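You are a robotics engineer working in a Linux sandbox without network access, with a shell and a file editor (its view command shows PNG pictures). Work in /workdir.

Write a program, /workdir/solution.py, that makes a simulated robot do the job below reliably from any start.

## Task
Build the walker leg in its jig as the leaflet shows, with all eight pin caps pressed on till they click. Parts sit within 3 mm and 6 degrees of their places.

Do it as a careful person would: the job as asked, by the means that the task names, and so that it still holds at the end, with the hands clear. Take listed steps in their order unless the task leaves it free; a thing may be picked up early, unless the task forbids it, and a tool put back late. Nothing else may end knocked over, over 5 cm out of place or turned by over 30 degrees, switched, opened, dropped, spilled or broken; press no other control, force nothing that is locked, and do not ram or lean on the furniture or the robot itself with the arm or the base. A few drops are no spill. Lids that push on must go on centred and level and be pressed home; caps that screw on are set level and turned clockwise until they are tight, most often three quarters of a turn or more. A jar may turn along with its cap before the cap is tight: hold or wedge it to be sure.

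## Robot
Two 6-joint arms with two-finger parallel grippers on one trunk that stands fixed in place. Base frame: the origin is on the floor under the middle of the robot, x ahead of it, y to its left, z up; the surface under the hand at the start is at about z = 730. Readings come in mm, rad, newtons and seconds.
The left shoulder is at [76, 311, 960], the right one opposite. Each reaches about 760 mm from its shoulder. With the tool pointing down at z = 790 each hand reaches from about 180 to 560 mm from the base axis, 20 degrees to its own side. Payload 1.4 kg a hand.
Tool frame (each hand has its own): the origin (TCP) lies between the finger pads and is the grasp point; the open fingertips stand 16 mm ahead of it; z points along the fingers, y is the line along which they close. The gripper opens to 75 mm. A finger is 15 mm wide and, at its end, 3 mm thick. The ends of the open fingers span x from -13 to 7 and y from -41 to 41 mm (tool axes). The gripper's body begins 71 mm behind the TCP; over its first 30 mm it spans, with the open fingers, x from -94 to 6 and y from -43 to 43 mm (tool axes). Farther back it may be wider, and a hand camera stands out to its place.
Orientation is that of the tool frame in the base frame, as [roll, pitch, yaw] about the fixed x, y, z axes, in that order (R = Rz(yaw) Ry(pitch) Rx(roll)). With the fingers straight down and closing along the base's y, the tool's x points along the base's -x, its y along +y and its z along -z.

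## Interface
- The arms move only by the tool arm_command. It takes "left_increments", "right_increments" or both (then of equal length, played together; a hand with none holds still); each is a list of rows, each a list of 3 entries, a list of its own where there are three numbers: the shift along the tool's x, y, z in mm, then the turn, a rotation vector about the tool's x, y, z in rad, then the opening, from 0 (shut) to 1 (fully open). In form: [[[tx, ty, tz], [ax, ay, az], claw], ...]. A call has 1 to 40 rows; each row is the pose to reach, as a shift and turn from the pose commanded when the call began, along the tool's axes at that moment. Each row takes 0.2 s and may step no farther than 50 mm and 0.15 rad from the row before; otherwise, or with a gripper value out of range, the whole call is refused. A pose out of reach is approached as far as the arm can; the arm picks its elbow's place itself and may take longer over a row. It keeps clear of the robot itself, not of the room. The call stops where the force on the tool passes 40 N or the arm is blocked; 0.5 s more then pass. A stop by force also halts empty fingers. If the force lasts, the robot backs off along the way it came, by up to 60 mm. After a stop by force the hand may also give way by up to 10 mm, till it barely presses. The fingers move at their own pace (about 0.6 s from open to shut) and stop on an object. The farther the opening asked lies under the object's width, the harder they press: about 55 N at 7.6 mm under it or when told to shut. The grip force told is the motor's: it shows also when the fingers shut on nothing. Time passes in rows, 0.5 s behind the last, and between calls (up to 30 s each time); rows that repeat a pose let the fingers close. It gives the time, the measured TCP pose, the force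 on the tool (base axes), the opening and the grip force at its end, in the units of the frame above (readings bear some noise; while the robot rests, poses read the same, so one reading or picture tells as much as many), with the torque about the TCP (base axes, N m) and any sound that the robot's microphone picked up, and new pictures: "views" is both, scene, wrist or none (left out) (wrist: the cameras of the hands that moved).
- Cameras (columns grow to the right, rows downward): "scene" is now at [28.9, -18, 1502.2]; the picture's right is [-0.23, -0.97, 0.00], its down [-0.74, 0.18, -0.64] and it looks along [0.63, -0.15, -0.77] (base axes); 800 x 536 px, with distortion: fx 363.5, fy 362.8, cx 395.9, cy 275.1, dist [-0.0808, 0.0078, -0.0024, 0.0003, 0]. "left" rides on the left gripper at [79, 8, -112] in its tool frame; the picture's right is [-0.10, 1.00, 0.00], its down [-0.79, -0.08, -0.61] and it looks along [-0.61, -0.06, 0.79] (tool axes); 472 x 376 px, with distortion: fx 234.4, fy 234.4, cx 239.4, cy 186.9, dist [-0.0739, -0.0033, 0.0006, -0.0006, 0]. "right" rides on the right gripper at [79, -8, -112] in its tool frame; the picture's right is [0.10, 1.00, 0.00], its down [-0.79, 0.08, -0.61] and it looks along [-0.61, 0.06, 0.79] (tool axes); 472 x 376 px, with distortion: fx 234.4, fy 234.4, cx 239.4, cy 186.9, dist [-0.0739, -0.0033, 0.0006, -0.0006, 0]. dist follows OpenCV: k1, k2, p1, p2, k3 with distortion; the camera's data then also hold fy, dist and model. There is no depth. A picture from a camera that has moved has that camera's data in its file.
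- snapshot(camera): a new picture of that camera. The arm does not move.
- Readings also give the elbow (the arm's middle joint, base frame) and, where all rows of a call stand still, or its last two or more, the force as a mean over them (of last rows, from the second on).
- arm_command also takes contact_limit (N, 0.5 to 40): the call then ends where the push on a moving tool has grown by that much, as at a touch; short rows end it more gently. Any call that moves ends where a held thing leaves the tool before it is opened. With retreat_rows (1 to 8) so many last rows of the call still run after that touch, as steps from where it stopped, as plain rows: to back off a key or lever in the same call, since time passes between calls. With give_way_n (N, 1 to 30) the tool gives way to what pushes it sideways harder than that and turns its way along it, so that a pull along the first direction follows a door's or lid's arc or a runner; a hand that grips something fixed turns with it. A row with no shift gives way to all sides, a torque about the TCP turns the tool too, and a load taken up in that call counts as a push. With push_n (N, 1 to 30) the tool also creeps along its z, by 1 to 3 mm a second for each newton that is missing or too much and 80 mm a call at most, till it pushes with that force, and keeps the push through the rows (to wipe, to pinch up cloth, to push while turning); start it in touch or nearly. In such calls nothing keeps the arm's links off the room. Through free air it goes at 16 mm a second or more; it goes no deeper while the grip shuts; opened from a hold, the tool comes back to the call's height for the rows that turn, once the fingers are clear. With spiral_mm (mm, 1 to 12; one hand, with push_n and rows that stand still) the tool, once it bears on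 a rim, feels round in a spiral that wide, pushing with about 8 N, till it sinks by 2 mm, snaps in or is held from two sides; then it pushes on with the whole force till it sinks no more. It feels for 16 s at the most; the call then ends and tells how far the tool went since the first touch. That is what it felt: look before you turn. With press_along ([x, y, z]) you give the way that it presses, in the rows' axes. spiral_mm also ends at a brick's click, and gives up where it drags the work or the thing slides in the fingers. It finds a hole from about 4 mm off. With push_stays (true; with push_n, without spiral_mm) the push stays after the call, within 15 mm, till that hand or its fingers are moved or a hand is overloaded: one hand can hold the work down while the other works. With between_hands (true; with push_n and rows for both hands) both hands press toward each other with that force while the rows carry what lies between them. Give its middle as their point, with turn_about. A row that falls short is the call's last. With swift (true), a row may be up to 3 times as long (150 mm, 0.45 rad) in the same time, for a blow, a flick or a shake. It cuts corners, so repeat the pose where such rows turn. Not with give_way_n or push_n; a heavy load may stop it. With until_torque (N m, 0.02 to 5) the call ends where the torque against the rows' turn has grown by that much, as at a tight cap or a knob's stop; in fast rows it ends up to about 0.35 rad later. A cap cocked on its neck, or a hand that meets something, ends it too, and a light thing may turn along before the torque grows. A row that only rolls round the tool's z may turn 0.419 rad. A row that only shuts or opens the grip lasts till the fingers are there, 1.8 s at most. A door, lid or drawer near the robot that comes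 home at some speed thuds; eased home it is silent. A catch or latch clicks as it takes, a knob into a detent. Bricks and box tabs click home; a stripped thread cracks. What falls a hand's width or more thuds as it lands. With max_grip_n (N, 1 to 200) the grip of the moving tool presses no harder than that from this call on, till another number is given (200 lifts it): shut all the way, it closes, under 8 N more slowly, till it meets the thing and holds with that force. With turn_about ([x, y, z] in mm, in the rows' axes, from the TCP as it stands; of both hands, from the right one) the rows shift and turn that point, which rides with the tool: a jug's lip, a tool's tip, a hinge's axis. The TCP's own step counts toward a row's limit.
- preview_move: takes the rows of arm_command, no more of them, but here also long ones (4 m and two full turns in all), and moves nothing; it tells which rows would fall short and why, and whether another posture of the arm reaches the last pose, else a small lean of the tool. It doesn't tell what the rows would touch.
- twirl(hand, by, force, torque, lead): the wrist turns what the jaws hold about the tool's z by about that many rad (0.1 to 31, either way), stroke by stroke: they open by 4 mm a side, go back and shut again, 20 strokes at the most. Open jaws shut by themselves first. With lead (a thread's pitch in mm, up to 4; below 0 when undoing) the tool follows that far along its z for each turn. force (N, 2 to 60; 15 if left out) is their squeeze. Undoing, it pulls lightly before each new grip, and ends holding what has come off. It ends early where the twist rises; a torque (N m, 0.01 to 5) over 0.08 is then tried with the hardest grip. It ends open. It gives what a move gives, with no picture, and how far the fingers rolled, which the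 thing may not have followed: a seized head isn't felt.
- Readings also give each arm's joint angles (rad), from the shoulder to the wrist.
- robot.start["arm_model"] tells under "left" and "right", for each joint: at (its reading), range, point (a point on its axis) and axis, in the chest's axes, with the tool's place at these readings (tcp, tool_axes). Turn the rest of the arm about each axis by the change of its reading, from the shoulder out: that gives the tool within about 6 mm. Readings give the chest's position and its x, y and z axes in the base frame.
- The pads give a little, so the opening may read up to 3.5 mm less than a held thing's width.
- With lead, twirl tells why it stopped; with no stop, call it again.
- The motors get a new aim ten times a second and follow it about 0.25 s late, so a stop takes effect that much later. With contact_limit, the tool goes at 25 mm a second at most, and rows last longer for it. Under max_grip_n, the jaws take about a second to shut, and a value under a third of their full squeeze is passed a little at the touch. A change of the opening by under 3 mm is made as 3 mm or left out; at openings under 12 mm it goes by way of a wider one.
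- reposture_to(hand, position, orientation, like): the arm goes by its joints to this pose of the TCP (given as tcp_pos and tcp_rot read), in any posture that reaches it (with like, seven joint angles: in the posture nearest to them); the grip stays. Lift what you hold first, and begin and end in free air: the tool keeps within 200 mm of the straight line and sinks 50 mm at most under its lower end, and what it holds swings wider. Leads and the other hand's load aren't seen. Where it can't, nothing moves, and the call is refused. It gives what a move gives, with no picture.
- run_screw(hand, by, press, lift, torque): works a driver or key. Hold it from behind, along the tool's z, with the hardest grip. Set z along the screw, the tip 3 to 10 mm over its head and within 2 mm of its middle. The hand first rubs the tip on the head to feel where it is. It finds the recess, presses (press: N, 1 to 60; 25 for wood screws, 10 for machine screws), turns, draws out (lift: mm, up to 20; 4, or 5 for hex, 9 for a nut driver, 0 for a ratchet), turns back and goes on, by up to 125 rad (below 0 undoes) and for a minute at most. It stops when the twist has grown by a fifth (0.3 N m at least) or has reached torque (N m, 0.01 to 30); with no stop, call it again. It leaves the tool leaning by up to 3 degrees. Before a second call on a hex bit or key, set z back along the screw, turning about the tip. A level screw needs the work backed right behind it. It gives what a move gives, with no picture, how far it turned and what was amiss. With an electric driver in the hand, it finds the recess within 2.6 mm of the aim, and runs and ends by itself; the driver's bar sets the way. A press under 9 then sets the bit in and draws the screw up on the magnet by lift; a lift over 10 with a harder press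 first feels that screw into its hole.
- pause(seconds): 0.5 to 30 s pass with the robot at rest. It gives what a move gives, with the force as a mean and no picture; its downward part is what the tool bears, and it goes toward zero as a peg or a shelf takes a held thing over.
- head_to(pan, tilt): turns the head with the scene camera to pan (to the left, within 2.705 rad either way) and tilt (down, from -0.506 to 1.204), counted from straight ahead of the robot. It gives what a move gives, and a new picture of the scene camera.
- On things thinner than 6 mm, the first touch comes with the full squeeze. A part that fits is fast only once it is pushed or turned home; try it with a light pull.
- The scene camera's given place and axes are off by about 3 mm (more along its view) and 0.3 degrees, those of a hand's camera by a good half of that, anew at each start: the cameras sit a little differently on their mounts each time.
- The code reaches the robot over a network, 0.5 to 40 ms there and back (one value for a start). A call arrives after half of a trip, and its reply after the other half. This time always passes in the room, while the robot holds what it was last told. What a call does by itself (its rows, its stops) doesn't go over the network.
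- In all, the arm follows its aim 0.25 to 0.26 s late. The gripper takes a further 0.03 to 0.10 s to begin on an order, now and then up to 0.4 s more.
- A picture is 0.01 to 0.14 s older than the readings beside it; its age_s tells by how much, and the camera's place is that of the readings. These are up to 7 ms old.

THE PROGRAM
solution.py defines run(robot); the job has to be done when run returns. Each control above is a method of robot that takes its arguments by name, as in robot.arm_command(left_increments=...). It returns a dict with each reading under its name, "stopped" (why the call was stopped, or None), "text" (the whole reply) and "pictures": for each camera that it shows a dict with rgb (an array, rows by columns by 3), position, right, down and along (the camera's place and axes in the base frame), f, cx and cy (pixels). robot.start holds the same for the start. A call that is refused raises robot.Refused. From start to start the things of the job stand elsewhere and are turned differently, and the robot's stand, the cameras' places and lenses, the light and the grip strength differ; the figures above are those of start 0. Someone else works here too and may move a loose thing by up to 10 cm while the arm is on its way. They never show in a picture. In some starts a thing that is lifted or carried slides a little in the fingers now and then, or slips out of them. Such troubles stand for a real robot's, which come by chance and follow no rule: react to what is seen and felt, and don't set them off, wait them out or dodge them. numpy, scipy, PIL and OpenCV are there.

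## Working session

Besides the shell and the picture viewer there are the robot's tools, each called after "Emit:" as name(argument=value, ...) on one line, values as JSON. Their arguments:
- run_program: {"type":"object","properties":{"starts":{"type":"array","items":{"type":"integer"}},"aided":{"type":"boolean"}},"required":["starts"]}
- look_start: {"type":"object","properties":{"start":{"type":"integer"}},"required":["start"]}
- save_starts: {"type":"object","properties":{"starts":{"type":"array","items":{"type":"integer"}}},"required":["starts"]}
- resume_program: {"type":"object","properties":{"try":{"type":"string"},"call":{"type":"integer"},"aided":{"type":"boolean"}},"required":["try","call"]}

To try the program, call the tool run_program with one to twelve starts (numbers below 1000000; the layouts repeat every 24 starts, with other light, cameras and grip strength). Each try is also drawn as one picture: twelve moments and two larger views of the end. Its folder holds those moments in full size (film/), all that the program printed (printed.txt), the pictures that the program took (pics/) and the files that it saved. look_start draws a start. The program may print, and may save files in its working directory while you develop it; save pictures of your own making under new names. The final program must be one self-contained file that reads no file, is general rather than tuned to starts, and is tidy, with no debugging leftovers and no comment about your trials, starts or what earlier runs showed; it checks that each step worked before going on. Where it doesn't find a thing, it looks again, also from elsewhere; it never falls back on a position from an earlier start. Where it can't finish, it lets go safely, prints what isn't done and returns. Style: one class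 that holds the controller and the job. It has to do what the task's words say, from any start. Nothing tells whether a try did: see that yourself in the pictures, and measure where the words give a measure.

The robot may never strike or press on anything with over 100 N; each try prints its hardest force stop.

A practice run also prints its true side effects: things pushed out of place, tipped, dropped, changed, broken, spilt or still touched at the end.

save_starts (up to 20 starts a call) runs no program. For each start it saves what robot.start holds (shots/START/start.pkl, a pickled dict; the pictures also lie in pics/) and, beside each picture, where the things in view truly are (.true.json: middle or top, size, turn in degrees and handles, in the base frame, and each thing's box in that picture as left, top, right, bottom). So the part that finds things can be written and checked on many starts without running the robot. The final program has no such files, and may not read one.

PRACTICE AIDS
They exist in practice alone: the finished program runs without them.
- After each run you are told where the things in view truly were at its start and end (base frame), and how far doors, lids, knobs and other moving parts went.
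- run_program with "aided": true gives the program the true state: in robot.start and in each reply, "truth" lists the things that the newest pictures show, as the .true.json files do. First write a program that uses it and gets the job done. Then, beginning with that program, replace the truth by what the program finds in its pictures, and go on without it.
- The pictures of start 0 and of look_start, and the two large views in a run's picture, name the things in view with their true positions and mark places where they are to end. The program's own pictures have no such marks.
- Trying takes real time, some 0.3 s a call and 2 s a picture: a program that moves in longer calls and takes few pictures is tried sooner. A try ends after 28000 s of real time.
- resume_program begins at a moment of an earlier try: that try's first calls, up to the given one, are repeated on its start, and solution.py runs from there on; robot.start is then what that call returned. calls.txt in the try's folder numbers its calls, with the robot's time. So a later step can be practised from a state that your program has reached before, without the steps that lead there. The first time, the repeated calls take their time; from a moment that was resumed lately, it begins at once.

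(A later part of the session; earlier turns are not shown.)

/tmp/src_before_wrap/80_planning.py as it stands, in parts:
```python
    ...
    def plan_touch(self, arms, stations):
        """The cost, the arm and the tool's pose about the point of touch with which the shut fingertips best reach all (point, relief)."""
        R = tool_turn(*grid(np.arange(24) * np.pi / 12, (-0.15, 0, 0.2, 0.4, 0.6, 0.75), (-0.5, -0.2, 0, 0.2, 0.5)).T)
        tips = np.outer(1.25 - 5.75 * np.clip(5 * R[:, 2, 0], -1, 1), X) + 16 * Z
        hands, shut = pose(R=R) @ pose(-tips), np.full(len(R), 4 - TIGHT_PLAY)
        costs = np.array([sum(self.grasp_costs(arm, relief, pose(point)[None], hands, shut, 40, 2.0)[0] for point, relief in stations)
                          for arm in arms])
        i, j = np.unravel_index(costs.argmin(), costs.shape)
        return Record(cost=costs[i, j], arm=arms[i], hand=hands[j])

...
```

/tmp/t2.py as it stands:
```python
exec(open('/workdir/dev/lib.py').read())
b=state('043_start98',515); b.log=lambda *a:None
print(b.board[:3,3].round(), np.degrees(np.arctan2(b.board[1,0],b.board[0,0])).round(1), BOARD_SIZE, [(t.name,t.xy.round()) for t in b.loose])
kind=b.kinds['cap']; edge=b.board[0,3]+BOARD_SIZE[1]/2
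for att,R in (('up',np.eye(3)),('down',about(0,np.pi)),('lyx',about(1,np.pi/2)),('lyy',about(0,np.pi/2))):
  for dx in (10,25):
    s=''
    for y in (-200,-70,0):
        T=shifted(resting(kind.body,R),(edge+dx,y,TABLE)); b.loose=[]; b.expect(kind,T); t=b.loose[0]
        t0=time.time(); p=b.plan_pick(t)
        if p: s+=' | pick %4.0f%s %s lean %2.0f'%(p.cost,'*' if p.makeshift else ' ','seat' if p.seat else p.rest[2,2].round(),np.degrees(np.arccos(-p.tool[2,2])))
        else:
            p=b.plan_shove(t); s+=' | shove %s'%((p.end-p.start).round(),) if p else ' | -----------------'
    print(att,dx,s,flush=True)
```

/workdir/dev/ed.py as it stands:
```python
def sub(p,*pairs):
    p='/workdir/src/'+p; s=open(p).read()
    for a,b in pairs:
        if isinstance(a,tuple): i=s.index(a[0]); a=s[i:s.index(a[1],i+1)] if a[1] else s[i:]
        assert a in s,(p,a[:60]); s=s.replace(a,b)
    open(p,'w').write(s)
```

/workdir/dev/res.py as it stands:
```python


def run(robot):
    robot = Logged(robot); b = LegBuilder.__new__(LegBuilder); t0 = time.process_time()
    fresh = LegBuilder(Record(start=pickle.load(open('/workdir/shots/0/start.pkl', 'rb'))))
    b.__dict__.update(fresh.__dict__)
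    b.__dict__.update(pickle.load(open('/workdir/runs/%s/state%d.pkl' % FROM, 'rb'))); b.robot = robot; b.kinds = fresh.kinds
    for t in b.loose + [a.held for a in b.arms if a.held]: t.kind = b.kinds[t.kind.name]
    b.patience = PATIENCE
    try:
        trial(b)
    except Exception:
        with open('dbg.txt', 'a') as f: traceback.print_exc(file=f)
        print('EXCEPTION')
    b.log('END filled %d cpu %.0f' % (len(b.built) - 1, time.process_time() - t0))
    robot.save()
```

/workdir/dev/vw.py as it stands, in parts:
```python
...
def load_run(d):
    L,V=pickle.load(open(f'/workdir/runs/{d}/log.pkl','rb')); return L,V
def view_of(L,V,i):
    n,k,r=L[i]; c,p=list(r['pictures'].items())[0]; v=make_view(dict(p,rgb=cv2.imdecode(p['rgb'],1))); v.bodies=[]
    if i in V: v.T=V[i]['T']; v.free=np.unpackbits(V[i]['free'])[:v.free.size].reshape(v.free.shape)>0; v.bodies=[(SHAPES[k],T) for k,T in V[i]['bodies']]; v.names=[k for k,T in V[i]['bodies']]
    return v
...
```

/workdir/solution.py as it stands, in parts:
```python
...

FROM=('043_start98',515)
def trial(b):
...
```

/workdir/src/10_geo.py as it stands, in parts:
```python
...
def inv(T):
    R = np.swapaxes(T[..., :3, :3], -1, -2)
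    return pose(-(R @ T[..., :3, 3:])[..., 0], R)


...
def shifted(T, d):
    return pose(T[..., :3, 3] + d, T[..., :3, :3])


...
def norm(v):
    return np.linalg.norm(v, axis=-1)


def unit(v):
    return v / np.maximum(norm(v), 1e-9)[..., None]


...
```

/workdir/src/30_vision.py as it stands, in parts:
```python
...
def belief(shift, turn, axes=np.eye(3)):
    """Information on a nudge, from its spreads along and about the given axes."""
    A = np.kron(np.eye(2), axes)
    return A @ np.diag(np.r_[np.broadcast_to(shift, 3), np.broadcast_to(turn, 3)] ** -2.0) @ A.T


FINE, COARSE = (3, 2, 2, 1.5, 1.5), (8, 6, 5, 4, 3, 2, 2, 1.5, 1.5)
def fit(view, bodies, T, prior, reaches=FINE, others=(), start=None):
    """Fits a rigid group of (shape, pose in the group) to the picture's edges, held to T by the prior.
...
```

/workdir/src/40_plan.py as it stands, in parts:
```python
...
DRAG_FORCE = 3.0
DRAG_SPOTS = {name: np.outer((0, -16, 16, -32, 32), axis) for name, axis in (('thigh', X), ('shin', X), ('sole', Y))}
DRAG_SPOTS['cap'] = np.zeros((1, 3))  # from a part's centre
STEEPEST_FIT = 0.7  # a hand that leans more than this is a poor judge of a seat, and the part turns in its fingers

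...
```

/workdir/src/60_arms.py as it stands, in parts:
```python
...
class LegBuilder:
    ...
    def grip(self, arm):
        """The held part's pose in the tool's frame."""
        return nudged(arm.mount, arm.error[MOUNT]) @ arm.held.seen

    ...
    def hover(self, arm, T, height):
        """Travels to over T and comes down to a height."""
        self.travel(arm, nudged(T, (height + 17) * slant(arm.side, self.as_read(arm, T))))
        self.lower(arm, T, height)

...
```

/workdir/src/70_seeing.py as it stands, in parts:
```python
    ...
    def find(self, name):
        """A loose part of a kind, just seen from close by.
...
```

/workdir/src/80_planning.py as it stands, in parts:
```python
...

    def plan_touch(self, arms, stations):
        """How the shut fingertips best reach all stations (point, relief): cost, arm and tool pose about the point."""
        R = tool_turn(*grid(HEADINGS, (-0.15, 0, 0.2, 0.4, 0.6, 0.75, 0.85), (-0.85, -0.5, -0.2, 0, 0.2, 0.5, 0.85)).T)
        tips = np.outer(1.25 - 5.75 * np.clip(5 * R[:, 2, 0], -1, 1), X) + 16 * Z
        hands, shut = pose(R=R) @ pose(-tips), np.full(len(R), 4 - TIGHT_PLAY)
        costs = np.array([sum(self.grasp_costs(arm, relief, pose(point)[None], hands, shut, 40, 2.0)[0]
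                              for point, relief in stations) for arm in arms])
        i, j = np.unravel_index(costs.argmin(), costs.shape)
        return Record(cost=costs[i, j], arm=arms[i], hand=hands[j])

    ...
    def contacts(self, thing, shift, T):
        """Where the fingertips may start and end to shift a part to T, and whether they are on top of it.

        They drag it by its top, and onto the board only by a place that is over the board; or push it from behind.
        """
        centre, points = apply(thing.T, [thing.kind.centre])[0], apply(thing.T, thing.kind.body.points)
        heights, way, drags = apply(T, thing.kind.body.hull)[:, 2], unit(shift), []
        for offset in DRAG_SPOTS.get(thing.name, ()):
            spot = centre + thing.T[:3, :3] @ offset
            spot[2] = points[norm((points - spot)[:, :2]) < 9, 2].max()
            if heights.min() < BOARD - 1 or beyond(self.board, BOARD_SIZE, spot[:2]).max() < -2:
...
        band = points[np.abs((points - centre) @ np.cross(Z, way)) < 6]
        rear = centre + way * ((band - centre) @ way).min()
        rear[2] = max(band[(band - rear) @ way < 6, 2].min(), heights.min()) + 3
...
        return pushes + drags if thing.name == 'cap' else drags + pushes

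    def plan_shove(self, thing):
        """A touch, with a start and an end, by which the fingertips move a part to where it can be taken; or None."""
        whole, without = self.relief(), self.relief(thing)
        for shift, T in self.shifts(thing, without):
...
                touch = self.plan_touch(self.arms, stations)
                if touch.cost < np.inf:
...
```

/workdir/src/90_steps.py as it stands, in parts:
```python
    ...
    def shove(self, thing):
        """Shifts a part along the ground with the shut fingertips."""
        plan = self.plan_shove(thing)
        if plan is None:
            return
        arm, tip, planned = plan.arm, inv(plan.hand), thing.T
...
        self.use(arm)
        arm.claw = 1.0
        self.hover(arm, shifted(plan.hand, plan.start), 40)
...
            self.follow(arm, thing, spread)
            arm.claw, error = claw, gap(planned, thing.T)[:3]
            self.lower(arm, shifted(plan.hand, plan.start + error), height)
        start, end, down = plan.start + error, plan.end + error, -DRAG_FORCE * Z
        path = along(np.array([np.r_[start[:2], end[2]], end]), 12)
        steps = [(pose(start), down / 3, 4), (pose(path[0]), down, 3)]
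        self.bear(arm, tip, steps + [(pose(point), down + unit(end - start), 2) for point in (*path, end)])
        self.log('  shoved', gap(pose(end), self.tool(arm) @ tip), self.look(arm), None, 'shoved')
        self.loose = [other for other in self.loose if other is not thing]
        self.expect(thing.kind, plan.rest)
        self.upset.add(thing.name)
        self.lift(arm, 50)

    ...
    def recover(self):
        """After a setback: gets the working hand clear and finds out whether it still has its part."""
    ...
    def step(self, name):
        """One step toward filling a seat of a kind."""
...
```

```bash
cd /workdir; head -3 runs/047_start98/calls.txt; sed -n 515,535p runs/047_start98/calls.txt | tr '\n' ';'; cat > /tmp/e.py <<'E'
exec(open('/workdir/dev/ed.py').read())
sub('40_plan.py',
('''DRAG_SPOTS = {name: np.outer((0, -16, 16, -32, 32), axis) for name, axis in (('thigh', X), ('shin', X), ('sole', Y))}
DRAG_SPOTS['cap'] = np.zeros((1, 3))  # from a part's centre
''','''LENGTHWISE = {'thigh': X, 'shin': X, 'sole': Y}  # the parts that are long and flat enough to be dragged by their tops
'''))
sub('80_planning.py',
('''    def plan_touch(self, arms, stations):
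        """How the shut fingertips best reach all stations (point, relief): cost, arm and tool pose about the point."""
''','''    def plan_touch(self, arms, stations, way=0 * X):
        """How the shut fingertips best reach all stations (point, relief): cost, arm and tool pose about the point.

        To push along a way they reach below the point, and do not trail, lest the part slip off them.
        """
'''),
('''+ 16 * Z
        hands, shut''','''+ np.outer(16 + 4 * norm(way) / R[:, 2, 2], Z)
        hands, shut'''),
('''        i, j = np.unravel_index(costs.argmin(), costs.shape)
''','''        costs += 40 * np.maximum(-R[:, :, 2] @ way, 0)
        i, j = np.unravel_index(costs.argmin(), costs.shape)
'''),
('''        for offset in DRAG_SPOTS.get(thing.name, ()):
            spot = centre + thing.T[:3, :3] @ offset
''','''        for offset in (0, -16, 16, -32, 32) if thing.name in LENGTHWISE else ():
            spot = centre + offset * thing.T[:3, :3] @ LENGTHWISE[thing.name]
'''),
('''heights.min()) + 3
        pushes = [(rear - room * way, rear + shift, False) for room in (10, 18)]
        return pushes + drags if thing.name == 'cap' else drags + pushes
''','''heights.min()) + 7
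        return drags + [(rear - room * way, rear + shift, False) for room in (10, 18)]
'''),
('''touch = self.plan_touch(self.arms, stations)''','''touch = self.plan_touch(self.arms, stations, unit(shift) * (not on_top))'''))
sub('90_steps.py',
('''        arm.claw = 1.0
        self.hover(arm, shifted(plan.hand, plan.start), 40)
        for spread, height, claw in ((5, 25, 1.0), (2, 6 * plan.on_top, 0.0)):
''','''        arm.claw = ajar = min(1.0, 0.4 / (abs(plan.hand[2, 1]) + 0.01))  # the lower finger stays off the ground
        self.hover(arm, shifted(plan.hand, plan.start), 40)
        for spread, height, claw in ((5, 25, ajar), (2, 6 * plan.on_top, 0.0)):
'''))
E
python3 /tmp/e.py; awk 'length>120' src/[0-9]*.py | grep -v self.log;  sed -i 's/for y in (-200,-70,0)/for y in (-120,-70,0)/' /tmp/t2.py; sed -i "s/%((p.end-p.start).round(),)/%((p.end-p.start).round(),)+' z%s'%p.hand[:3,2].round(2)/" /tmp/t2.py; sed -i "s/('down',about(0,np.pi)),//; s/,('lyy',about(0,np.pi\/2))//; s/for dx in (10,25)/for dx in (4,20)/" /tmp/t2.py; time timeout 500 python3 /tmp/t2.py
```

```text
1 10.5 s arm_command
2 13.2 s arm_command
3 14.3 s head_to
515 868.1 s arm_command;516 875.5 s arm_command;517 875.5 s snapshot;518 879.3 s arm_command;519 879.3 s snapshot;520 883.8 s arm_command;521 885.1 s arm_command;522 885.1 s snapshot;523 886.7 s arm_command;524 886.7 s snapshot;525 888.1 s arm_command;526 895.8 s arm_command;527 895.8 s snapshot;528 900.2 s arm_command;529 902.4 s arm_command;530 902.4 s snapshot;531 908.6 s arm_command;532 908.6 s snapshot;533 910.8 s arm_command;534 910.8 s snapshot;535 914.8 s arm_command;[536. -46. 742.] 89.8 [700. 320.] [('cap', array([678., -75.])), ('cap', array([373.,  96.])), ('cap', array([701.,  83.]))]
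up 4  | ----------------- | ----------------- | -----------------
up 20  | pick   40* 1.0 lean 49 | ----------------- | -----------------
lyx 4  | ----------------- | ----------------- | -----------------
lyx 20  | shove [   0. -120.    0.] z[ 0.71  0.28 -0.64] | ----------------- | -----------------
real	2m15.243s
user	3m7.785s
sys	0m1.029s
```

```bash
cd /workdir; sed -i 's/for y in (-120,-70,0)/for y in (-300,-200,-140)/; s/for dx in (4,20)/for dx in (8,)/' /tmp/t2.py; sed -i "s/(('up',np.eye(3)),/(('up',np.eye(3)),('down',about(0,np.pi)),('lyy',about(0,np.pi\/2)),/" /tmp/t2.py; time timeout 500 python3 /tmp/t2.py
```

```text
[536. -46. 742.] 89.8 [700. 320.] [('cap', array([678., -75.])), ('cap', array([373.,  96.])), ('cap', array([701.,  83.]))]
up 8  | pick    6  seat lean 45 | pick   16  seat lean 45 | -----------------
down 8  | pick   68  -1.0 lean 45 | pick   79* -1.0 lean 45 | -----------------
lyy 8  | pick   29  0.0 lean 45 | pick   38* 0.0 lean 45 | -----------------
lyx 8  | pick   27  0.0 lean 45 | pick   36* 0.0 lean 46 | -----------------
real	1m33.648s
user	1m53.918s
sys	0m1.724s
```

```bash
cd /workdir; cat > /tmp/e.py <<'E'
exec(open('/workdir/dev/ed.py').read())
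sub('40_plan.py',
('''LENGTHWISE = {'thigh': X, 'shin': X, 'sole': Y}  # the parts that are long and flat enough to be dragged by their tops
''','''DRAG_SPOTS = {name: np.outer((0, -16, 16, -32, 32), axis) for name, axis in (('thigh', X), ('shin', X), ('sole', Y))}
DRAG_SPOTS['cap'] = np.zeros((1, 3))  # from a part's centre
'''))
sub('80_planning.py',
('''        for offset in (0, -16, 16, -32, 32) if thing.name in LENGTHWISE else ():
            spot = centre + offset * thing.T[:3, :3] @ LENGTHWISE[thing.name]
''','''        for offset in DRAG_SPOTS.get(thing.name, ()):
            spot = centre + thing.T[:3, :3] @ offset
'''),
('''        return drags + [(rear - room * way, rear + shift, False) for room in (10, 18)]
''','''        pushes = [(rear - room * way, rear + shift, False) for room in (10, 18)]
        return pushes + drags if thing.name == 'cap' else drags + pushes
'''))
E
python3 /tmp/e.py; cat > /tmp/t1.py <<'E'

FROM=('043_start98',515)
def trial(b):
    real=b.contacts
    for shift,drag in (((0,-50,0),1),((0,-50,0),0),((0,50,0),1),((0,-50,0),0)):
        t=b.find('cap'); shift=np.array(shift,float)
        b.shifts=lambda thing,relief:[(shift,shifted(thing.T,shift))]
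        b.contacts=lambda *a:[c for c in real(*a) if c[2]==drag]
        b.shove(t)
    t=b.find('cap')
LIMIT_CALLS=100
E
./build.sh dev/harness.py dev/res.py /tmp/t1.py
```

```text
(no output)
```

Emit:
resume_program(try="043_start98", call=515)

```text
start 98: the program ran to its end; ended at 990 s after 58 calls; force stops 1, the hardest at 40 N; side effects: none; picture: runs/048_start98/film.png
truly, at the start (base frame, mm): leg jig middle [492.0, -42.0, 751.0], turned -90.0 degrees; knee block middle [668.0, 288.0, 758.0], turned 135.0 degrees; foot block middle [359.0, 55.0, 754.0], turned 180.0 degrees; foot sole middle [633.0, -182.0, 750.0], turned 162.0 degrees; thigh link middle [541.0, 191.0, 746.0], turned 68.0 degrees; thigh link middle [423.0, 304.0, 746.0], turned 177.0 degrees; shin link middle [431.0, 263.0, 746.0], turned 10.0 degrees; shin link middle [693.0, -304.0, 745.0], turned -143.0 degrees; pin cap middle [424.0, -319.0, 748.0], turned -166.0 degrees; pin cap middle [376.0, -73.0, 748.0], turned -139.0 degrees; pin cap middle [374.0, -166.0, 748.0], turned 53.0 degrees; pin cap middle [377.0, -408.0, 736.0], turned 112.0 degrees; pin cap middle [575.0, -363.0, 748.0], turned 142.0 degrees; pin cap middle [466.0, -274.0, 748.0], turned 58.0 degrees; pin cap middle [674.0, -68.0, 748.0], turned -113.0 degrees; green project board middle [530.0, -40.0, 736.0], turned -90.0 degrees
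truly, at the end (base frame, mm): leg jig middle [492.0, -42.0, 751.0], turned -90.0 degrees; hip block middle [481.0, 60.0, 771.0], turned -90.0 degrees; knee block middle [507.0, -38.0, 771.0], turned 90.0 degrees; foot block middle [494.0, -148.0, 771.0], turned -90.0 degrees; foot sole middle [494.0, -168.0, 763.0], turned -90.0 degrees; thigh link middle [477.0, 12.0, 775.0], turned -69.0 degrees; thigh link middle [511.0, 12.0, 775.0], turned 111.0 degrees; shin link middle [478.0, -95.0, 775.0], turned 73.0 degrees; shin link middle [511.0, -96.0, 775.0], turned -107.0 degrees; pin cap middle [464.0, -139.0, 785.0], turned -150.0 degrees; pin cap middle [491.0, -23.0, 785.0], turned 102.0 degrees; pin cap middle [464.0, 47.0, 785.0], turned 86.0 degrees; pin cap middle [490.0, -53.0, 785.0], turned 71.0 degrees; pin cap middle [498.0, -139.0, 785.0], turned -59.0 degrees; pin cap middle [525.0, -23.0, 785.0], turned -144.0 degrees; pin cap middle [524.0, -53.0, 785.0], turned 55.0 degrees
```

```bash
cd /workdir; cut -c1-160 runs/048_start98/dbg.txt | grep -v 'judge\|slid\|hover\|refind'
```

```text
2 stock cap [678. -75.] jig 0.56 n233 chi14: cap[677. -73.]0.48/0 
4 stock cap [677. -73.] jig 0.33 n31: cap[676. -74.]0.46/0 cap[676. -74.]0.46/0 
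4 SHOVE cap [676. -74.] by [  0. -50.   0.] right press True at [676. -74. 752.] 
12   shoved [-6.0 13.1 -10.8|1.31 1.02 1.65]
15 stock cap [ 676. -124.] jig 0.59 n445 chi15: cap[678. -74.]0.47/0 
17 stock cap [678. -74.] jig 0.65 n352 chi3: cap[678. -73.]0.49/0 cap[678. -73.]0.50/0 
17 SHOVE cap [678. -73.] by [  0. -60.   0.] right press False at [678. -57. 749.] 
25   shoved [-3.9 23.1 -3.4|2.83 0.42 3.05]
28 stock cap [ 678. -123.] jig 0.59 n418 chi10: cap[688. -86.]0.61/0 
28 SHOVE cap [688. -86.] by [ 0. 50.  0.] right press True at [688. -86. 753.] 
36 STOP in bear 
38   shoved [-3.7 -46.5 -7.9|-0.49 1.64 0.29]
41 stock cap [688. -36.] jig 0.53 n764 chi8: cap[700. -84.]0.51/0 
43 stock cap [700. -84.] jig 0.00 n0: cap[708. -84.]0.31/90 
45 stock cap [ 310. -268.] jig 0.57 n327 chi10:  
48 stock cap [701.  83.] jig 0.76 n27:  
50 stock cap [373.  96.] jig 0.72 n752 chi7: cap[335. 122.]0.34/90 
52 survey cap[694. -82.]0.86 cap[ 310. -268.]0.58 cap[ 280. -246.]0.30 
54 stock cap [694. -82.] jig 0.56 n725 chi5: cap[700. -84.]0.57/0 
56 stock cap [700. -84.] jig 0.00 n0: cap[697. -85.]0.51/0 cap[698. -85.]0.36/90 cap[709. -85.]0.33/90 
58 stock cap [697. -85.] jig 0.00 n0: cap[700. -85.]0.51/0 cap[694. -85.]0.33/89 cap[712. -86.]0.31/89 
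58 END filled 15 cpu 17 
```

```bash
cd /workdir; cat > /tmp/e.py <<'E'
exec(open('/workdir/dev/ed.py').read())
sub('40_plan.py',
('''DRAG_SPOTS = {name: np.outer((0, -16, 16, -32, 32), axis) for name, axis in (('thigh', X), ('shin', X), ('sole', Y))}
DRAG_SPOTS['cap'] = np.zeros((1, 3))  # from a part's centre
''','''LENGTHWISE = {'thigh': X, 'shin': X, 'sole': Y}  # the parts that are long and flat enough to be dragged by their tops
'''))
sub('80_planning.py',
('''        for offset in DRAG_SPOTS.get(thing.name, ()):
            spot = centre + thing.T[:3, :3] @ offset
''','''        for offset in (0, -16, 16, -32, 32) if thing.name in LENGTHWISE else ():
            spot = centre + offset * thing.T[:3, :3] @ LENGTHWISE[thing.name]
'''),
('''        pushes = [(rear - room * way, rear + shift, False) for room in (10, 18)]
        return pushes + drags if thing.name == 'cap' else drags + pushes
''','''        return drags + [(rear - room * way, rear + shift, False) for room in (10, 18)]
'''),
('''(-0.15, 0, 0.2, 0.4, 0.6, 0.75, 0.85), (-0.85, -0.5, -0.2, 0, 0.2, 0.5, 0.85))''','''(-0.15, 0, 0.2, 0.4, 0.6, 0.75), (-0.5, -0.2, 0, 0.2, 0.5))'''))
sub('90_steps.py',
('''        arm.claw = ajar = min(1.0, 0.4 / (abs(plan.hand[2, 1]) + 0.01))  # the lower finger stays off the ground
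''','''        arm.claw = 1.0
'''),
('''((5, 25, ajar),''','''((5, 25, 1.0),'''),
('''-DRAG_FORCE * Z''','''-(DRAG_FORCE if plan.on_top else 1.0) * Z'''))
E
python3 /tmp/e.py; diff -r src_old_ctx11 src | grep '^[<>]' | cut -c1-170; cat > /tmp/t1.py <<'E'

FROM=('044_start223606',485)
def trial(b):
    n=len(b.built)
    while len(b.built)==n:
        try: b.step('cap')
        except Setback as e: b.log('SETBACK %s'%e); b.recover()
LIMIT_CALLS=160
E
./build.sh dev/harness.py dev/res.py /tmp/t1.py
```

```text
< def pinches(body, centre, skew, axis, low, high, penalty=0.0):
> def pinches(body, centre, skew, axis, low, high, penalty=0.0, risk=4.0):
<     The fingers are turned out of square with the box by the rotation vector skew.
>     The fingers are turned out of square with the box by the rotation vector skew; risk is the cost of a scant hold.
<         costs.append((4 * np.maximum(1 - share, 0) ** 2 + (norm(np.cross(lever, a)) / 16) ** 2)[enough])
>         costs.append((risk * np.maximum(1 - share, 0) ** 2 + (norm(np.cross(lever, a)) / 16) ** 2)[enough])
<         kind_of('cap', (0, 0, 6), [(1, (-3, -7, 1.5), (3, 7, 12)), (2, (-5, -5, 0), (5, 5, 12), 2)],
<                 about(2, np.arange(24) * half / 12),
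<                 lays=(upright, about(1, quarter)), topples=[about(axis, a) for axis in (0, 1) for a in (-0.3, 0.3)])]
>         kind_of('cap', (0, 0, 6), [(1, (-3, -7, 1.5), (3, 7, 12), 0, 20), (2, (-5, -5, 0), (5, 5, 12), 2)],
>                 about(2, HEADINGS),
>                 lays=(upright, about(1, quarter), about(0, half)),
>                 topples=[about(axis, a) for axis in (0, 1) for a in (-0.3, 0.3)])]
< DRAG_SPOTS = {name: np.outer((0, -16, 16, -32, 32), axis) for name, axis in (('thigh', X), ('shin', X), ('sole', Y))}
< DRAG_SPOTS['cap'] = np.zeros((1, 3))  # from a part's centre
> LENGTHWISE = {'thigh': X, 'shin': X, 'sole': Y}  # the parts that are long and flat enough to be dragged by their tops
<         """The route for a loose part, with the tool's pose on it and the width between the fingers."""
>         """The route for a loose part, with the like pose it is taken to have, the grasp and the fingers' width."""
<             places, holds, tools = thing.T @ kind.symmetries, [], {}
>             places, holds, choices = thing.T @ kind.symmetries, [], {}
<                     tools[arm.name] = places[place[k]] @ grasps[k], widths[k]
>                     choices[arm.name] = places[place[k]], grasps[k], widths[k]
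<                 plan.tool, plan.width = (a[plan.index] for a in tools[plan.arm.name])
>                 plan.T, plan.grasp, plan.width = (a[plan.index] for a in choices[plan.arm.name])
>                 plan.tool = plan.T @ plan.grasp
<     def plan_touch(self, arms, stations):
<         """How the shut fingertips best reach all stations (point, relief): cost, arm and tool pose about the point."""
>     def plan_touch(self, arms, stations, way=0 * X):
>         """How the shut fingertips best reach all stations (point, relief): cost, arm and tool pose about the point.
> 
>         To push along a way they reach below the point, and do not trail, lest the part slip off them.
>         """
<         tips = np.outer(1.25 - 5.75 * np.clip(5 * R[:, 2, 0], -1, 1), X) + 16 * Z
>         tips = np.outer(1.25 - 5.75 * np.clip(5 * R[:, 2, 0], -1, 1), X) + np.outer(16 + 4 * norm(way) / R[:, 2, 2], Z)
>         costs += 40 * np.maximum(-R[:, :, 2] @ way, 0)
<         """Where the fingertips may start and end to shift a part to T, and how hard they press down on the way.
>         """Where the fingertips may start and end to shift a part to T, and whether they are on top of it.
<         for offset in DRAG_SPOTS.get(thing.name, ()):
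<             spot = centre + thing.T[:3, :3] @ offset
>         for offset in (0, -16, 16, -32, 32) if thing.name in LENGTHWISE else ():
>             spot = centre + offset * thing.T[:3, :3] @ LENGTHWISE[thing.name]
<                 drags.append((spot, np.r_[(spot + shift)[:2], heights.max()], DRAG_FORCE))
>                 drags.append((spot, np.r_[(spot + shift)[:2], heights.max()], True))
<         rear[2] = max(band[(band - rear) @ way < 6, 2].min(), heights.min()) + 3
<         pushes = [(rear - room * way, rear + shift, 0.0) for room in (10, 18)]
<         return pushes + drags if thing.name == 'cap' else drags + pushes
>         rear[2] = max(band[(band - rear) @ way < 6, 2].min(), heights.min()) + 7
>         return drags + [(rear - room * way, rear + shift, False) for room in (10, 18)]
<             for start, end, press in self.contacts(thing, shift, T):
<                 stations = [(start + Z, without), (end + Z, without)] if press else [(start, whole), (end, without)]
<                 touch = self.plan_touch(self.arms, stations)
>             for start, end, on_top in self.contacts(thing, shift, T):
>                 stations = [(start + Z, without), (end + Z, without)] if on_top else [(start, whole), (end, without)]
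>                 touch = self.plan_touch(self.arms, stations, unit(shift) * (not on_top))
<                     return Record(arm=touch.arm, hand=touch.hand, start=start, end=end, press=press, rest=T)
>                     return Record(arm=touch.arm, hand=touch.hand, start=start, end=end, on_top=on_top, rest=T)
<         self.log('SHOVE %s %s by %s %s press %s at %s' % (thing.name, thing.xy.round(), (plan.end - plan.start).round(), arm.name, plan.press, plan.start.round()))
>         self.log('SHOVE %s %s by %s %s press %s at %s' % (thing.name, thing.xy.round(), (plan.end - plan.start).round(), arm.name, plan.on_top, plan.start.round()))
<         for spread, height, claw in ((5, 25, 1.0), (2, 2 * plan.press, 0.0)):
>         for spread, height, claw in ((5, 25, 1.0), (2, 6 * plan.on_top, 0.0)):
<         start, end, down = plan.start + error, plan.end + error, -plan.press * Z
>         start, end, down = plan.start + error, plan.end + error, -(DRAG_FORCE if plan.on_top else 1.0) * Z
<         arm, inner = plan.arm, inv(thing.T) @ plan.tool
>         arm, inner, thing.T = plan.arm, plan.grasp, plan.T
```

Emit:
resume_program(try="044_start223606", call=485)

```text
start 223606: the program ran to its end; ended at 1061 s after 101 calls; force stops 0; side effects: none; picture: runs/049_start223606/film.png
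truly, at the start (base frame, mm): leg jig middle [256.0, -134.0, 751.0], turned 93.0 degrees; hip block middle [500.0, 227.0, 754.0], turned -152.0 degrees; knee block middle [516.0, 60.0, 758.0], turned -62.0 degrees; foot block middle [487.0, -100.0, 758.0], turned 52.0 degrees; foot sole middle [483.0, -340.0, 750.0], turned 5.0 degrees; thigh link middle [279.0, 73.0, 746.0], turned -17.0 degrees; thigh link middle [377.0, -123.0, 746.0], turned 102.0 degrees; shin link middle [407.0, 89.0, 746.0], turned 67.0 degrees; shin link middle [426.0, -465.0, 746.0], turned 174.0 degrees; pin cap middle [354.0, -510.0, 736.0], turned 158.0 degrees; pin cap middle [525.0, -360.0, 748.0], turned -26.0 degrees; pin cap middle [478.0, -223.0, 748.0], turned 59.0 degrees; pin cap middle [576.0, -206.0, 737.0], turned -116.0 degrees; pin cap middle [517.0, -325.0, 748.0], turned 0.0 degrees; pin cap middle [392.0, -365.0, 748.0], turned -121.0 degrees; pin cap middle [486.0, -268.0, 748.0], turned 164.0 degrees
truly, at the end (base frame, mm): leg jig middle [256.0, -134.0, 751.0], turned 93.0 degrees; hip block middle [272.0, -235.0, 771.0], turned 93.0 degrees; knee block middle [241.0, -138.0, 771.0], turned 93.0 degrees; foot block middle [248.0, -28.0, 771.0], turned 93.0 degrees; foot sole middle [246.0, -8.0, 763.0], turned 93.0 degrees; thigh link middle [240.0, -188.0, 775.0], turned -66.0 degrees; thigh link middle [273.0, -186.0, 775.0], turned -66.0 degrees; shin link middle [233.0, -81.0, 775.0], turned 77.0 degrees; shin link middle [267.0, -79.0, 775.0], turned -104.0 degrees; pin cap middle [254.0, -223.0, 785.0], turned 11.0 degrees; pin cap middle [257.0, -122.0, 785.0], turned -171.0 degrees; pin cap middle [278.0, -35.0, 785.0], turned 149.0 degrees; pin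 cap middle [244.0, -37.0, 785.0], turned -174.0 degrees; pin cap middle [259.0, -152.0, 785.0], turned -130.0 degrees; pin cap middle [288.0, -221.0, 785.0], turned -29.0 degrees; pin cap middle [486.0, -268.0, 748.0], turned 164.0 degrees
```

```bash
cd /workdir; cut -c1-160 runs/049_start223606/dbg.txt | grep -v 'judge\|slid\|hover\|refind'
```

```text
2 stock cap [ 320. -340.] jig 0.44 n27: cap[ 319. -341.]0.73/0 cap[ 319. -341.]0.74/0 
8 examine 0 up [0.74 0.71 0.67] lying [0.4  0.51 0.38] holes [1.09 0.94 0.69] 
8 PICK cap [ 319. -341.] right cost 37.4 lean 52 w 14 LAY 
14   at 18 [0.7 -0.3 0.1|-0.21 -0.06 0.08]
17   grip 0.57 w 12.6 [-0.4 -0.2 -0.3|0.00 -0.06 -0.03]
17 LAY [481. -85. 750.] cost 33.0 
27 stock cap [480. -80.] jig 0.00 n0: cap[486. -78.]0.56/89 cap[486. -78.]0.50/90 
33 examine 8 up [0.41 0.56 0.43] lying [0.57 0.53 0.62] holes [-0.  -0.3  0. ] 
33 PICK cap [486. -78.] left cost 7.4 lean 52 w 14 seat 
41   at 18 [-2.1 -1.0 0.1|0.08 0.63 -0.12]
44   grip 0.78 w 12.6 [0.2 0.1 0.1|-0.01 0.44 -0.03]
44 SEAT [97.  6.] cost 3.4 lean 37 
52   pushed way 0 jig 0.69 n1019 chi204 grip 0.73 [-3.6 0.0 3.2|-0.74 1.14 -0.27]
53 SETBACK the cap did not go in 
54 SEAT [97.  6.] cost 5.8 lean 37 
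62   pushed way 0 jig 0.68 n1020 chi239 grip 0.69 [-3.7 -1.1 3.1|-0.87 0.94 -0.13]
63 SETBACK the cap did not go in 
64 LAY [480.  80. 744.] cost 19.9 
74 stock cap [480.  80.] jig 0.00 n0: cap[483.  79.]0.77/0 cap[483.  79.]0.78/0 
80 examine 0 up [0.8  0.76 0.67] lying [0.43 0.47 0.7 ] holes [-0.2  -0.13 -0.25] 
80 PICK cap [483.  79.] left cost 0.1 lean 0 w 14 seat 
86   at 18 [-0.6 -0.0 0.1|-0.02 -0.12 0.19]
89   grip 0.80 w 12.6 [-0.3 -0.2 -0.2|0.00 -0.16 -0.00]
89 SEAT [97.  6.] cost 0.1 lean 0 
97   pushed way 0 jig 0.60 n646 chi113 grip 0.49 [-1.2 0.5 0.2|0.40 0.04 -0.30]
98   press 22 heard snap [-1.1 -0.2 -0.6|0.22 -0.10 -0.29]
101 DONE cap 
101 END filled 14 cpu 52 
```

```bash
cd /workdir; cat > dev/pushstat.py <<'E'
import glob,re,sys,collections,numpy as np
C=collections.defaultdict(lambda:[0,0]); ex=[]
for d in sorted(glob.glob('/workdir/runs/0[2-9]*')):
    if int(d.split('/')[-1][:3])<int(sys.argv[1]): continue
    try: T=open(d+'/dbg.txt').read().split('\n')
    except Exception: continue
    name=None
    for i,l in enumerate(T):
        if m:=re.match(r'\d+ PICK (\w+)',l): name=m[1]
        if m:=re.match(r'\d+ SEAT .* lean (\d+)',l): lean=int(m[1])
        if m:=re.match(r'(\d+)   pushed way \d jig ([\d.]+) n(\d+)( chi(\d+))? grip',l):
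            fail=any('did not go in' in k for k in T[i+1:i+2]); rej='nojig' if not m[5] else 'rej' if int(m[5])>40 else 'ok'
            C[name,rej][0]+=1; C[name,rej][1]+=fail
            if name=='cap': C['caplean',min(lean//10,4)][0]+=1; C['caplean',min(lean//10,4)][1]+=fail
            if fail and name=='cap': ex.append((d.split('/')[-1],lean,l))
for k in sorted(C,key=str): print(k,C[k])
for e in ex[-int(sys.argv[2]):]: print(e[0],e[1],e[2].replace('pushed way 0',''))
E
python3 dev/pushstat.py 28 60
```

```text
('cap', 'ok') [424, 39]
('cap', 'rej') [13, 4]
('caplean', 0) [326, 23]
('caplean', 1) [38, 3]
('caplean', 2) [40, 5]
('caplean', 3) [26, 9]
('caplean', 4) [7, 3]
('foot', 'ok') [53, 2]
('hip', 'ok') [54, 3]
('knee', 'ok') [59, 8]
('shin', 'ok') [110, 10]
('shin', 'rej') [9, 7]
('sole', 'ok') [71, 18]
('thigh', 'ok') [115, 14]
('thigh', 'rej') [5, 4]
028_start48 15 407    jig 0.65 n555 chi11 grip 0.71 [1.9 0.7 8.3|-0.44 -1.36 0.08]
028_start48 22 465    jig 0.68 n1146 chi12 grip 0.61 [4.1 -2.7 8.2|-1.04 -0.72 0.15]
028_start49 16 422    jig 0.68 n1208 chi5 grip 0.62 [2.8 2.5 7.3|0.22 -1.55 0.68]
028_start50 0 287    jig 0.65 n961 chi7 grip 0.56 [1.2 0.8 6.5|0.09 -0.36 0.50]
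028_start52 0 311    jig 0.65 n804 chi1 grip 0.60 [3.1 0.6 6.9|0.95 -0.10 -0.05]
028_start52 0 398    jig 0.59 n742 chi1 grip 0.71 [1.6 0.9 6.4|1.34 -0.02 -0.30]
028_start54 30 488    jig 0.67 n1419 chi10 grip 0.67 [3.1 1.2 6.7|-0.33 -1.07 0.10]
028_start57 0 508    jig 0.72 n1230 chi5 grip 0.85 [1.7 0.4 6.9|-0.60 -0.83 0.33]
028_start58 0 471    jig 0.56 n672 chi10 grip 0.70 [1.9 0.3 6.8|0.16 -0.40 -0.20]
028_start61 0 390    jig 0.66 n781 chi7 grip 0.66 [1.1 1.2 7.3|1.03 0.03 -0.06]
030_start979 1 410    jig 0.64 n1180 chi12 grip 0.63 [1.8 2.9 7.0|0.03 -0.64 0.52]
034_start86 22 332    jig 0.59 n1431 chi32 grip 0.47 [0.8 1.2 9.1|1.00 -0.08 -0.17]
034_start86 22 342    jig 0.66 n897 chi18 grip 0.45 [1.1 1.4 8.6|1.05 0.72 -0.69]
034_start89 45 288    jig 0.74 n760 chi2 grip 0.56 [2.8 2.5 1.6|0.78 -1.30 -0.78]
034_start89 45 298    jig 0.75 n695 chi9 grip 0.67 [2.3 0.3 9.4|-0.53 -0.92 0.44]
034_start89 8 375    jig 0.63 n1511 chi10 grip 0.65 [2.6 1.2 6.5|-0.18 -0.84 -0.36]
034_start90 0 405    jig 0.59 n1024 chi7 grip 0.60 [2.0 0.8 6.4|0.63 -0.16 0.12]
034_start92 30 401    jig 0.73 n834 chi28 grip 0.63 [2.6 1.9 8.2|1.05 -0.25 -0.16]
034_start92 30 411    jig 0.78 n580 chi6 grip 0.67 [1.3 1.1 8.9|0.35 -0.42 0.13]
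034_start92 15 512    jig 0.67 n1137 chi1 grip 0.79 [0.9 -0.9 3.5|-1.11 -0.23 0.13]
043_start109 7 458    jig 0.63 n950 chi19 grip 0.75 [-0.7 3.6 8.1|0.87 -0.07 0.11]
043_start110 0 445    jig 0.70 n1239 chi26 grip 0.81 [1.1 2.4 5.3|0.09 -0.59 0.36]
043_start110 23 486    jig 0.63 n1491 chi27 grip 0.62 [2.1 1.0 7.6|0.05 -1.00 0.30]
043_start115 0 332    jig 0.64 n839 chi6 grip 0.72 [2.5 1.1 7.1|-0.15 -0.95 0.48]
043_start115 23 366    jig 0.75 n1363 chi9 grip 0.55 [0.2 0.4 5.7|-0.42 -0.62 0.23]
043_start115 0 400    jig 0.66 n925 chi5 grip 0.47 [2.4 1.1 6.3|0.77 -0.37 0.08]
043_start116 30 489    jig 0.53 n1091 chi14 grip 0.47 [4.3 0.2 6.6|0.85 -0.33 -0.17]
043_start5046 0 368    jig 0.65 n981 chi18 grip 0.57 [1.4 1.2 7.7|0.75 -0.07 -0.81]
043_start5046 7 476    jig 0.66 n1101 chi24 grip 0.88 [3.4 1.6 7.8|-0.37 -1.30 -0.22]
043_start75 0 386    jig 0.64 n1145 chi19 grip 0.56 [2.3 1.5 6.4|0.94 0.23 0.12]
043_start75 0 450    jig 0.62 n1873 chi7 grip 0.73 [0.5 -0.6 4.7|-0.44 -0.50 -0.34]
043_start98 45 533    jig 0.46 n837 chi6 grip 0.39 [1.8 3.4 7.7|1.48 -0.29 0.53]
044_start141421 30 306    jig 0.76 n1004 chi11 grip 0.58 [2.4 1.6 7.8|0.43 -0.30 -0.41]
044_start223606 37 464    jig 0.63 n1105 chi190 grip 0.31 [-3.9 0.5 6.1|-0.36 1.26 -0.27]
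044_start223606 37 474    jig 0.63 n1066 chi218 grip 0.29 [-5.9 -1.2 5.8|-1.01 1.46 -0.10]
044_start271828 0 385    jig 0.66 n895 chi7 grip 0.83 [1.0 1.1 8.1|-0.13 -0.33 -0.11]
044_start434294 0 403    jig 0.68 n741 chi15 grip 0.69 [1.8 0.7 7.5|-0.03 -0.60 0.04]
044_start693147 0 412    jig 0.66 n709 chi5 grip 0.69 [0.4 0.7 5.4|0.76 0.20 0.16]
044_start693147 0 446    jig 0.62 n1345 chi8 grip 0.74 [1.7 1.0 6.9|-0.31 -0.54 -0.12]
044_start802701 0 416    jig 0.63 n1192 chi25 grip 0.64 [-0.5 1.8 7.6|0.76 0.18 0.19]
044_start802701 0 427    jig 0.61 n1321 chi26 grip 0.63 [0.4 2.0 7.4|-0.12 -0.43 0.13]
049_start223606 37 52    jig 0.69 n1019 chi204 grip 0.73 [-3.6 0.0 3.2|-0.74 1.14 -0.27]
049_start223606 37 62    jig 0.68 n1020 chi239 grip 0.69 [-3.7 -1.1 3.1|-0.87 0.94 -0.13]
```

```bash
cd /workdir; cat > /tmp/t4.py <<'E'
__name__='x'; exec(open('/workdir/dev/vw.py').read())
import re
for d in sorted(glob.glob('/workdir/runs/0[2-9]*')):
    if int(d.split('/')[-1][:3])<28: continue
    try: T=open(d+'/dbg.txt').read().split('\n')
    except Exception: continue
    L=None
    for i,l in enumerate(T):
        if m:=re.match(r'\d+ PICK (\w+)',l): name=m[1]
        if (m:=re.match(r'(\d+)   pushed way \d jig ([\d.]+) n(\d+) chi(\d+) grip.*\[(.*)\|',l)) and int(m[4])>40:
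            if L is None: L,V=load_run(d.split('/')[-1])
            n=int(m[1]); v=view_of(L,V,n); jig=v.bodies[0][1]
            k=max(j for j,(b,B) in enumerate(v.bodies) if v.names[j]==name and norm(B[:3,3]-v.T[:3,3])<190 and B[2,3]>745)
            built=[(b,inv(jig)@B) for b,B in v.bodies[:k]]
            f=fit(v,built,jig,belief(3,0.015),(5,4)+FINE,[v.bodies[k]]); c=v.bodies[k][1]
            sh=(f.T@inv(jig)@c)[:3,3]-c[:3,3]; off=np.array([float(a) for a in m[5].split()])
            print(d.split('/')[-1],n,name,'chi',m[4],'old',off,'new',(off-sh).round(1),'FAIL' if 'did not' in T[i+1] else '')
E
python3 /tmp/t4.py; grep -n "home" src/55_entry.py | head
```

```text
028_start58 286 thigh chi 51 old [ 1.2  0.7 15.4] new [ 1.5  0.4 17.6] FAIL
028_start58 296 thigh chi 45 old [ 1.   1.5 16. ] new [ 1.8  0.9 18. ] FAIL
028_start58 373 shin chi 83 old [ 0.9 -1.5 14.6] new [ 2.2  0.4 16.6] FAIL
028_start58 383 shin chi 71 old [-0.9 -2.6 15.3] new [ 1.6 -0.5 17.1] FAIL
028_start58 393 shin chi 63 old [ 0.4 -1.9 14.7] new [ 2.1 -1.  16.7] FAIL
034_start74 244 thigh chi 60 old [ 0.4 -0.8 15.8] new [ 1.  -0.2 17.9] FAIL
034_start89 409 cap chi 44 old [ 0.4 -1.7  0.4] new [ 0.1 -0.5  1.2] 
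034_start93 420 cap chi 41 old [-1.3 -0.4 -1.1] new [-0.8  0.1  0.2] 
034_start94 234 shin chi 246 old [-1.   1.9 -0.8] new [0.2 1.1 0.9] 
034_start94 382 cap chi 250 old [-2.1 -0.2  0.4] new [-1.5  0.1  2.6] 
034_start94 438 cap chi 271 old [-0.8 -1.1  0.1] new [ 0.  -0.8  0.8] 
034_start94 467 cap chi 239 old [-0.8  0.4  0.7] new [-0.1 -0.3  1.6] 
043_start5065 261 shin chi 43 old [ 1.7  1.9 14. ] new [ 3.   1.  15.8] FAIL
043_start98 235 thigh chi 67 old [ 0.2 -2.5 14.4] new [ 0.6  0.2 15.6] FAIL
044_start223606 199 thigh chi 51 old [-0.8  0.6  1.4] new [0.  0.2 1.3] 
044_start223606 255 shin chi 345 old [-1.   0.4 -1.1] new [ 0.  -0.2  0.6] 
044_start223606 464 cap chi 190 old [-3.9  0.5  6.1] new [-1.6 -0.1  8.4] FAIL
044_start223606 474 cap chi 218 old [-5.9 -1.2  5.8] new [-4.4 -1.7  7.4] FAIL
044_start223606 679 cap chi 244 old [-2.7 -0.   3.3] new [ 0.  -0.3  4.6] 
044_start223606 709 cap chi 161 old [-1.3 -0.1 -0. ] new [ 0.4 -0.6  0.7] 
044_start223606 738 cap chi 187 old [-0.2  0.7  0.1] new [-0.1 -0.2  1.2] 
044_start271828 220 shin chi 67 old [ 1.5 -0.8 15.2] new [ 1.3 -1.4 17.2] FAIL
044_start271828 230 shin chi 76 old [-0.1 -0.4 12.7] new [ 1.   0.9 14.7] FAIL
044_start271828 240 shin chi 48 old [ 0.8 -0.9 15.5] new [ 0.5 -0.9 17.2] FAIL
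049_start223606 52 cap chi 204 old [-3.6  0.   3.2] new [0.  0.1 5.3] FAIL
049_start223606 62 cap chi 239 old [-3.7 -1.1  3.1] new [0.1 0.2 5.6] FAIL
049_start223606 97 cap chi 113 old [-1.2  0.5  0.2] new [-0.2  0.2  1.8] 
21:# depth: how far the part sinks from the first touch; home: how far over its seat it is surely in; push: in newtons.
23:    'hip': Record(depth=5, home=3.2, push=7,
25:    'knee': Record(depth=5, home=3.2, push=7, ways=[corner(x, y) for x in (-24, 24) for y in (-25, 25)]),
26:    'foot': Record(depth=5, home=3.2, push=7, ways=[corner(-19, -38.5), corner(-19, 13.5)]),
27:    'sole': Record(depth=16, home=13, push=5,
29:    'thigh': Record(depth=15, home=5, push=5, ways=[STRAIGHT]),
30:    'shin': Record(depth=15, home=5, push=5, ways=[STRAIGHT]),
31:    'cap': Record(depth=7, home=3.5, push=5, ways=[STRAIGHT]),
```

```bash
cd /workdir; awk '$1>=260 && $1<=330' runs/044_start918273/dbg.txt | cut -c1-150 | grep -v 'refind\|  at '; grep -c . /dev/null; python3 - <<'E'
import glob,re,collections
C=collections.Counter()
for d in sorted(glob.glob('/workdir/runs/0[2-9]*')):
    if int(d.split('/')[-1][:3])<28: continue
    try: T=open(d+'/dbg.txt').read().split('\n')
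    except Exception: continue
    n=0
    for l in T:
        if re.match(r'\d+ (LAY|ASIDE)',l): n+=1
        if m:=re.match(r'\d+ DONE (\w+)',l):
            if n>=2: print(d.split('/')[-1],m[1],n,end='; ')
            C[m[1],n]+=1; n=0
print(sorted(C.items()))
E
python3 dev/vw.py 044_start918273 118 138 151 162 189 211 230 251 sc=2 crop=140,40,340,220 cols=4
```

```text
260   slid? 0.48 -> 0.49 [-0.2 0.9 -0.6|-0.12 -1.60 0.01]
260   grip 0.48 w 17.4 [-0.2 0.9 -0.6|-0.04 -0.70 0.04]
260 LAY [ 380. -300.  744.] cost 39.1 
271 stock sole [ 379. -304.] jig 0.66 n444 chi2: cap[ 392. -370.]0.65/0 sole[ 377. -306.]0.60/0 cap[ 352. -356.]0.66/0 sole[ 377. -306.]0.60/0 
271 PICK sole [ 377. -306.] right cost 0.9 lean 0 w 18 seat 
280   grip 0.64 w 16.1 [-0.2 -0.1 0.0|0.15 -0.10 -0.37]
280 SEAT [126.   2.] cost 0.0 lean 1 
284   hover 13 jig 0.71 n617 chi3 grip 0.65 [-0.1 -0.7 12.6|-1.17 0.22 1.26]
286   hover 5 jig 0.70 n597 chi2 grip 0.60 [-0.3 -0.8 4.2|-0.37 -0.32 0.24]
288   pushed way 1 jig 0.66 n504 chi0 grip 0.63 [0.0 0.6 5.7|-0.07 -0.14 -0.49]
292   judge sole 0.66 0.67 0.56 n112 jig 0.62 n799 chi2 like 0.98/52 [-0.6 0.1 2.6|0.05 -1.05 -0.19]
298   poked [-2.0 0.4 -2.9|0.14 0.37 -0.01]
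301   judge sole 0.62 0.62 0.63 n126 jig 0.52 n516 chi1 like 0.99/416 [-0.4 0.4 -0.0|0.25 -0.57 -0.00]
301 DONE sole 
303   judge hip 0.00 0.00 n0 jig 0.65 n745 chi4 like 0.92/11 [0.0 0.4 0.4|-0.18 0.35 0.30]
303   judge knee 0.84 0.84 n157 jig 0.65 n745 chi4 like 0.90/2774 [0.3 0.0 0.1|0.62 -0.48 0.64]
303   judge foot 0.87 0.85 n158 jig 0.65 n745 chi4 like 0.95/4041 [-0.4 0.3 -0.7|0.99 0.79 -0.12]
303   judge sole 0.75 0.75 0.72 n125 jig 0.65 n745 chi4 like 0.93/13 [1.1 0.3 3.6|-0.19 0.28 0.19]
305   judge hip 0.94 0.94 n110 jig 0.64 n942 chi2 like 1.00/3295 [-0.0 -0.1 1.0|0.91 0.68 -0.12]
305   judge sole 0.50 0.51 0.23 n113 jig 0.64 n942 chi2 like 0.00/0 [0.5 -0.1 -0.2|-0.86 -0.01 0.22]
309 stock thigh [445. 149.] jig 0.72 n423 chi4: thigh[445. 149.]0.78/0 cap[431. 184.]0.47/0 thigh[445. 149.]0.78/0 
309 PICK thigh [445. 149.] left cost 1.0 lean 0 w 14 seat 
318   grip 0.60 w 13.0 [-0.9 -0.3 -0.9|-0.05 -0.07 -0.45]
318 SEAT [-54. -15.] cost 0.1 lean 0 
322   hover 13 jig 0.61 n390 chi3 grip 0.73 [0.3 -1.5 15.0|-0.87 0.73 -0.81]
324   hover 5 jig 0.61 n379 chi27 grip 0.74 [0.3 -0.6 5.1|-0.14 -0.01 -0.35]
326   pushed way 0 jig 0.61 n358 chi4 grip 0.74 [0.1 -0.2 0.3|0.06 -0.04 0.23]
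330   judge thigh 0.83 0.83 0.76 n157 jig 0.56 n491 chi3 like 0.89/1677 [0.1 0.1 1.2|0.74 0.86 0.22]
330 DONE thigh 
0
028_start54 sole 2; 028_start57 sole 5; 028_start58 thigh 2; 030_start979 foot 2; 034_start81 sole 2; 043_start117 shin 2; 044_start223606 cap 6; 044_start802701 shin 2; 044_start866025 sole 2; 044_start918273 sole 8; 049_start223606 cap 2; [(('cap', 0), 385), (('cap', 1), 7), (('cap', 2), 1), (('cap', 6), 1), (('foot', 0), 41), (('foot', 1), 9), (('foot', 2), 1), (('hip', 0), 43), (('hip', 1), 8), (('knee', 0), 49), (('knee', 1), 2), (('shin', 0), 80), (('shin', 1), 20), (('shin', 2), 2), (('sole', 0), 33), (('sole', 1), 14), (('sole', 2), 3), (('sole', 5), 1), (('sole', 8), 1), (('thigh', 0), 97), (('thigh', 1), 4), (('thigh', 2), 1)]
```

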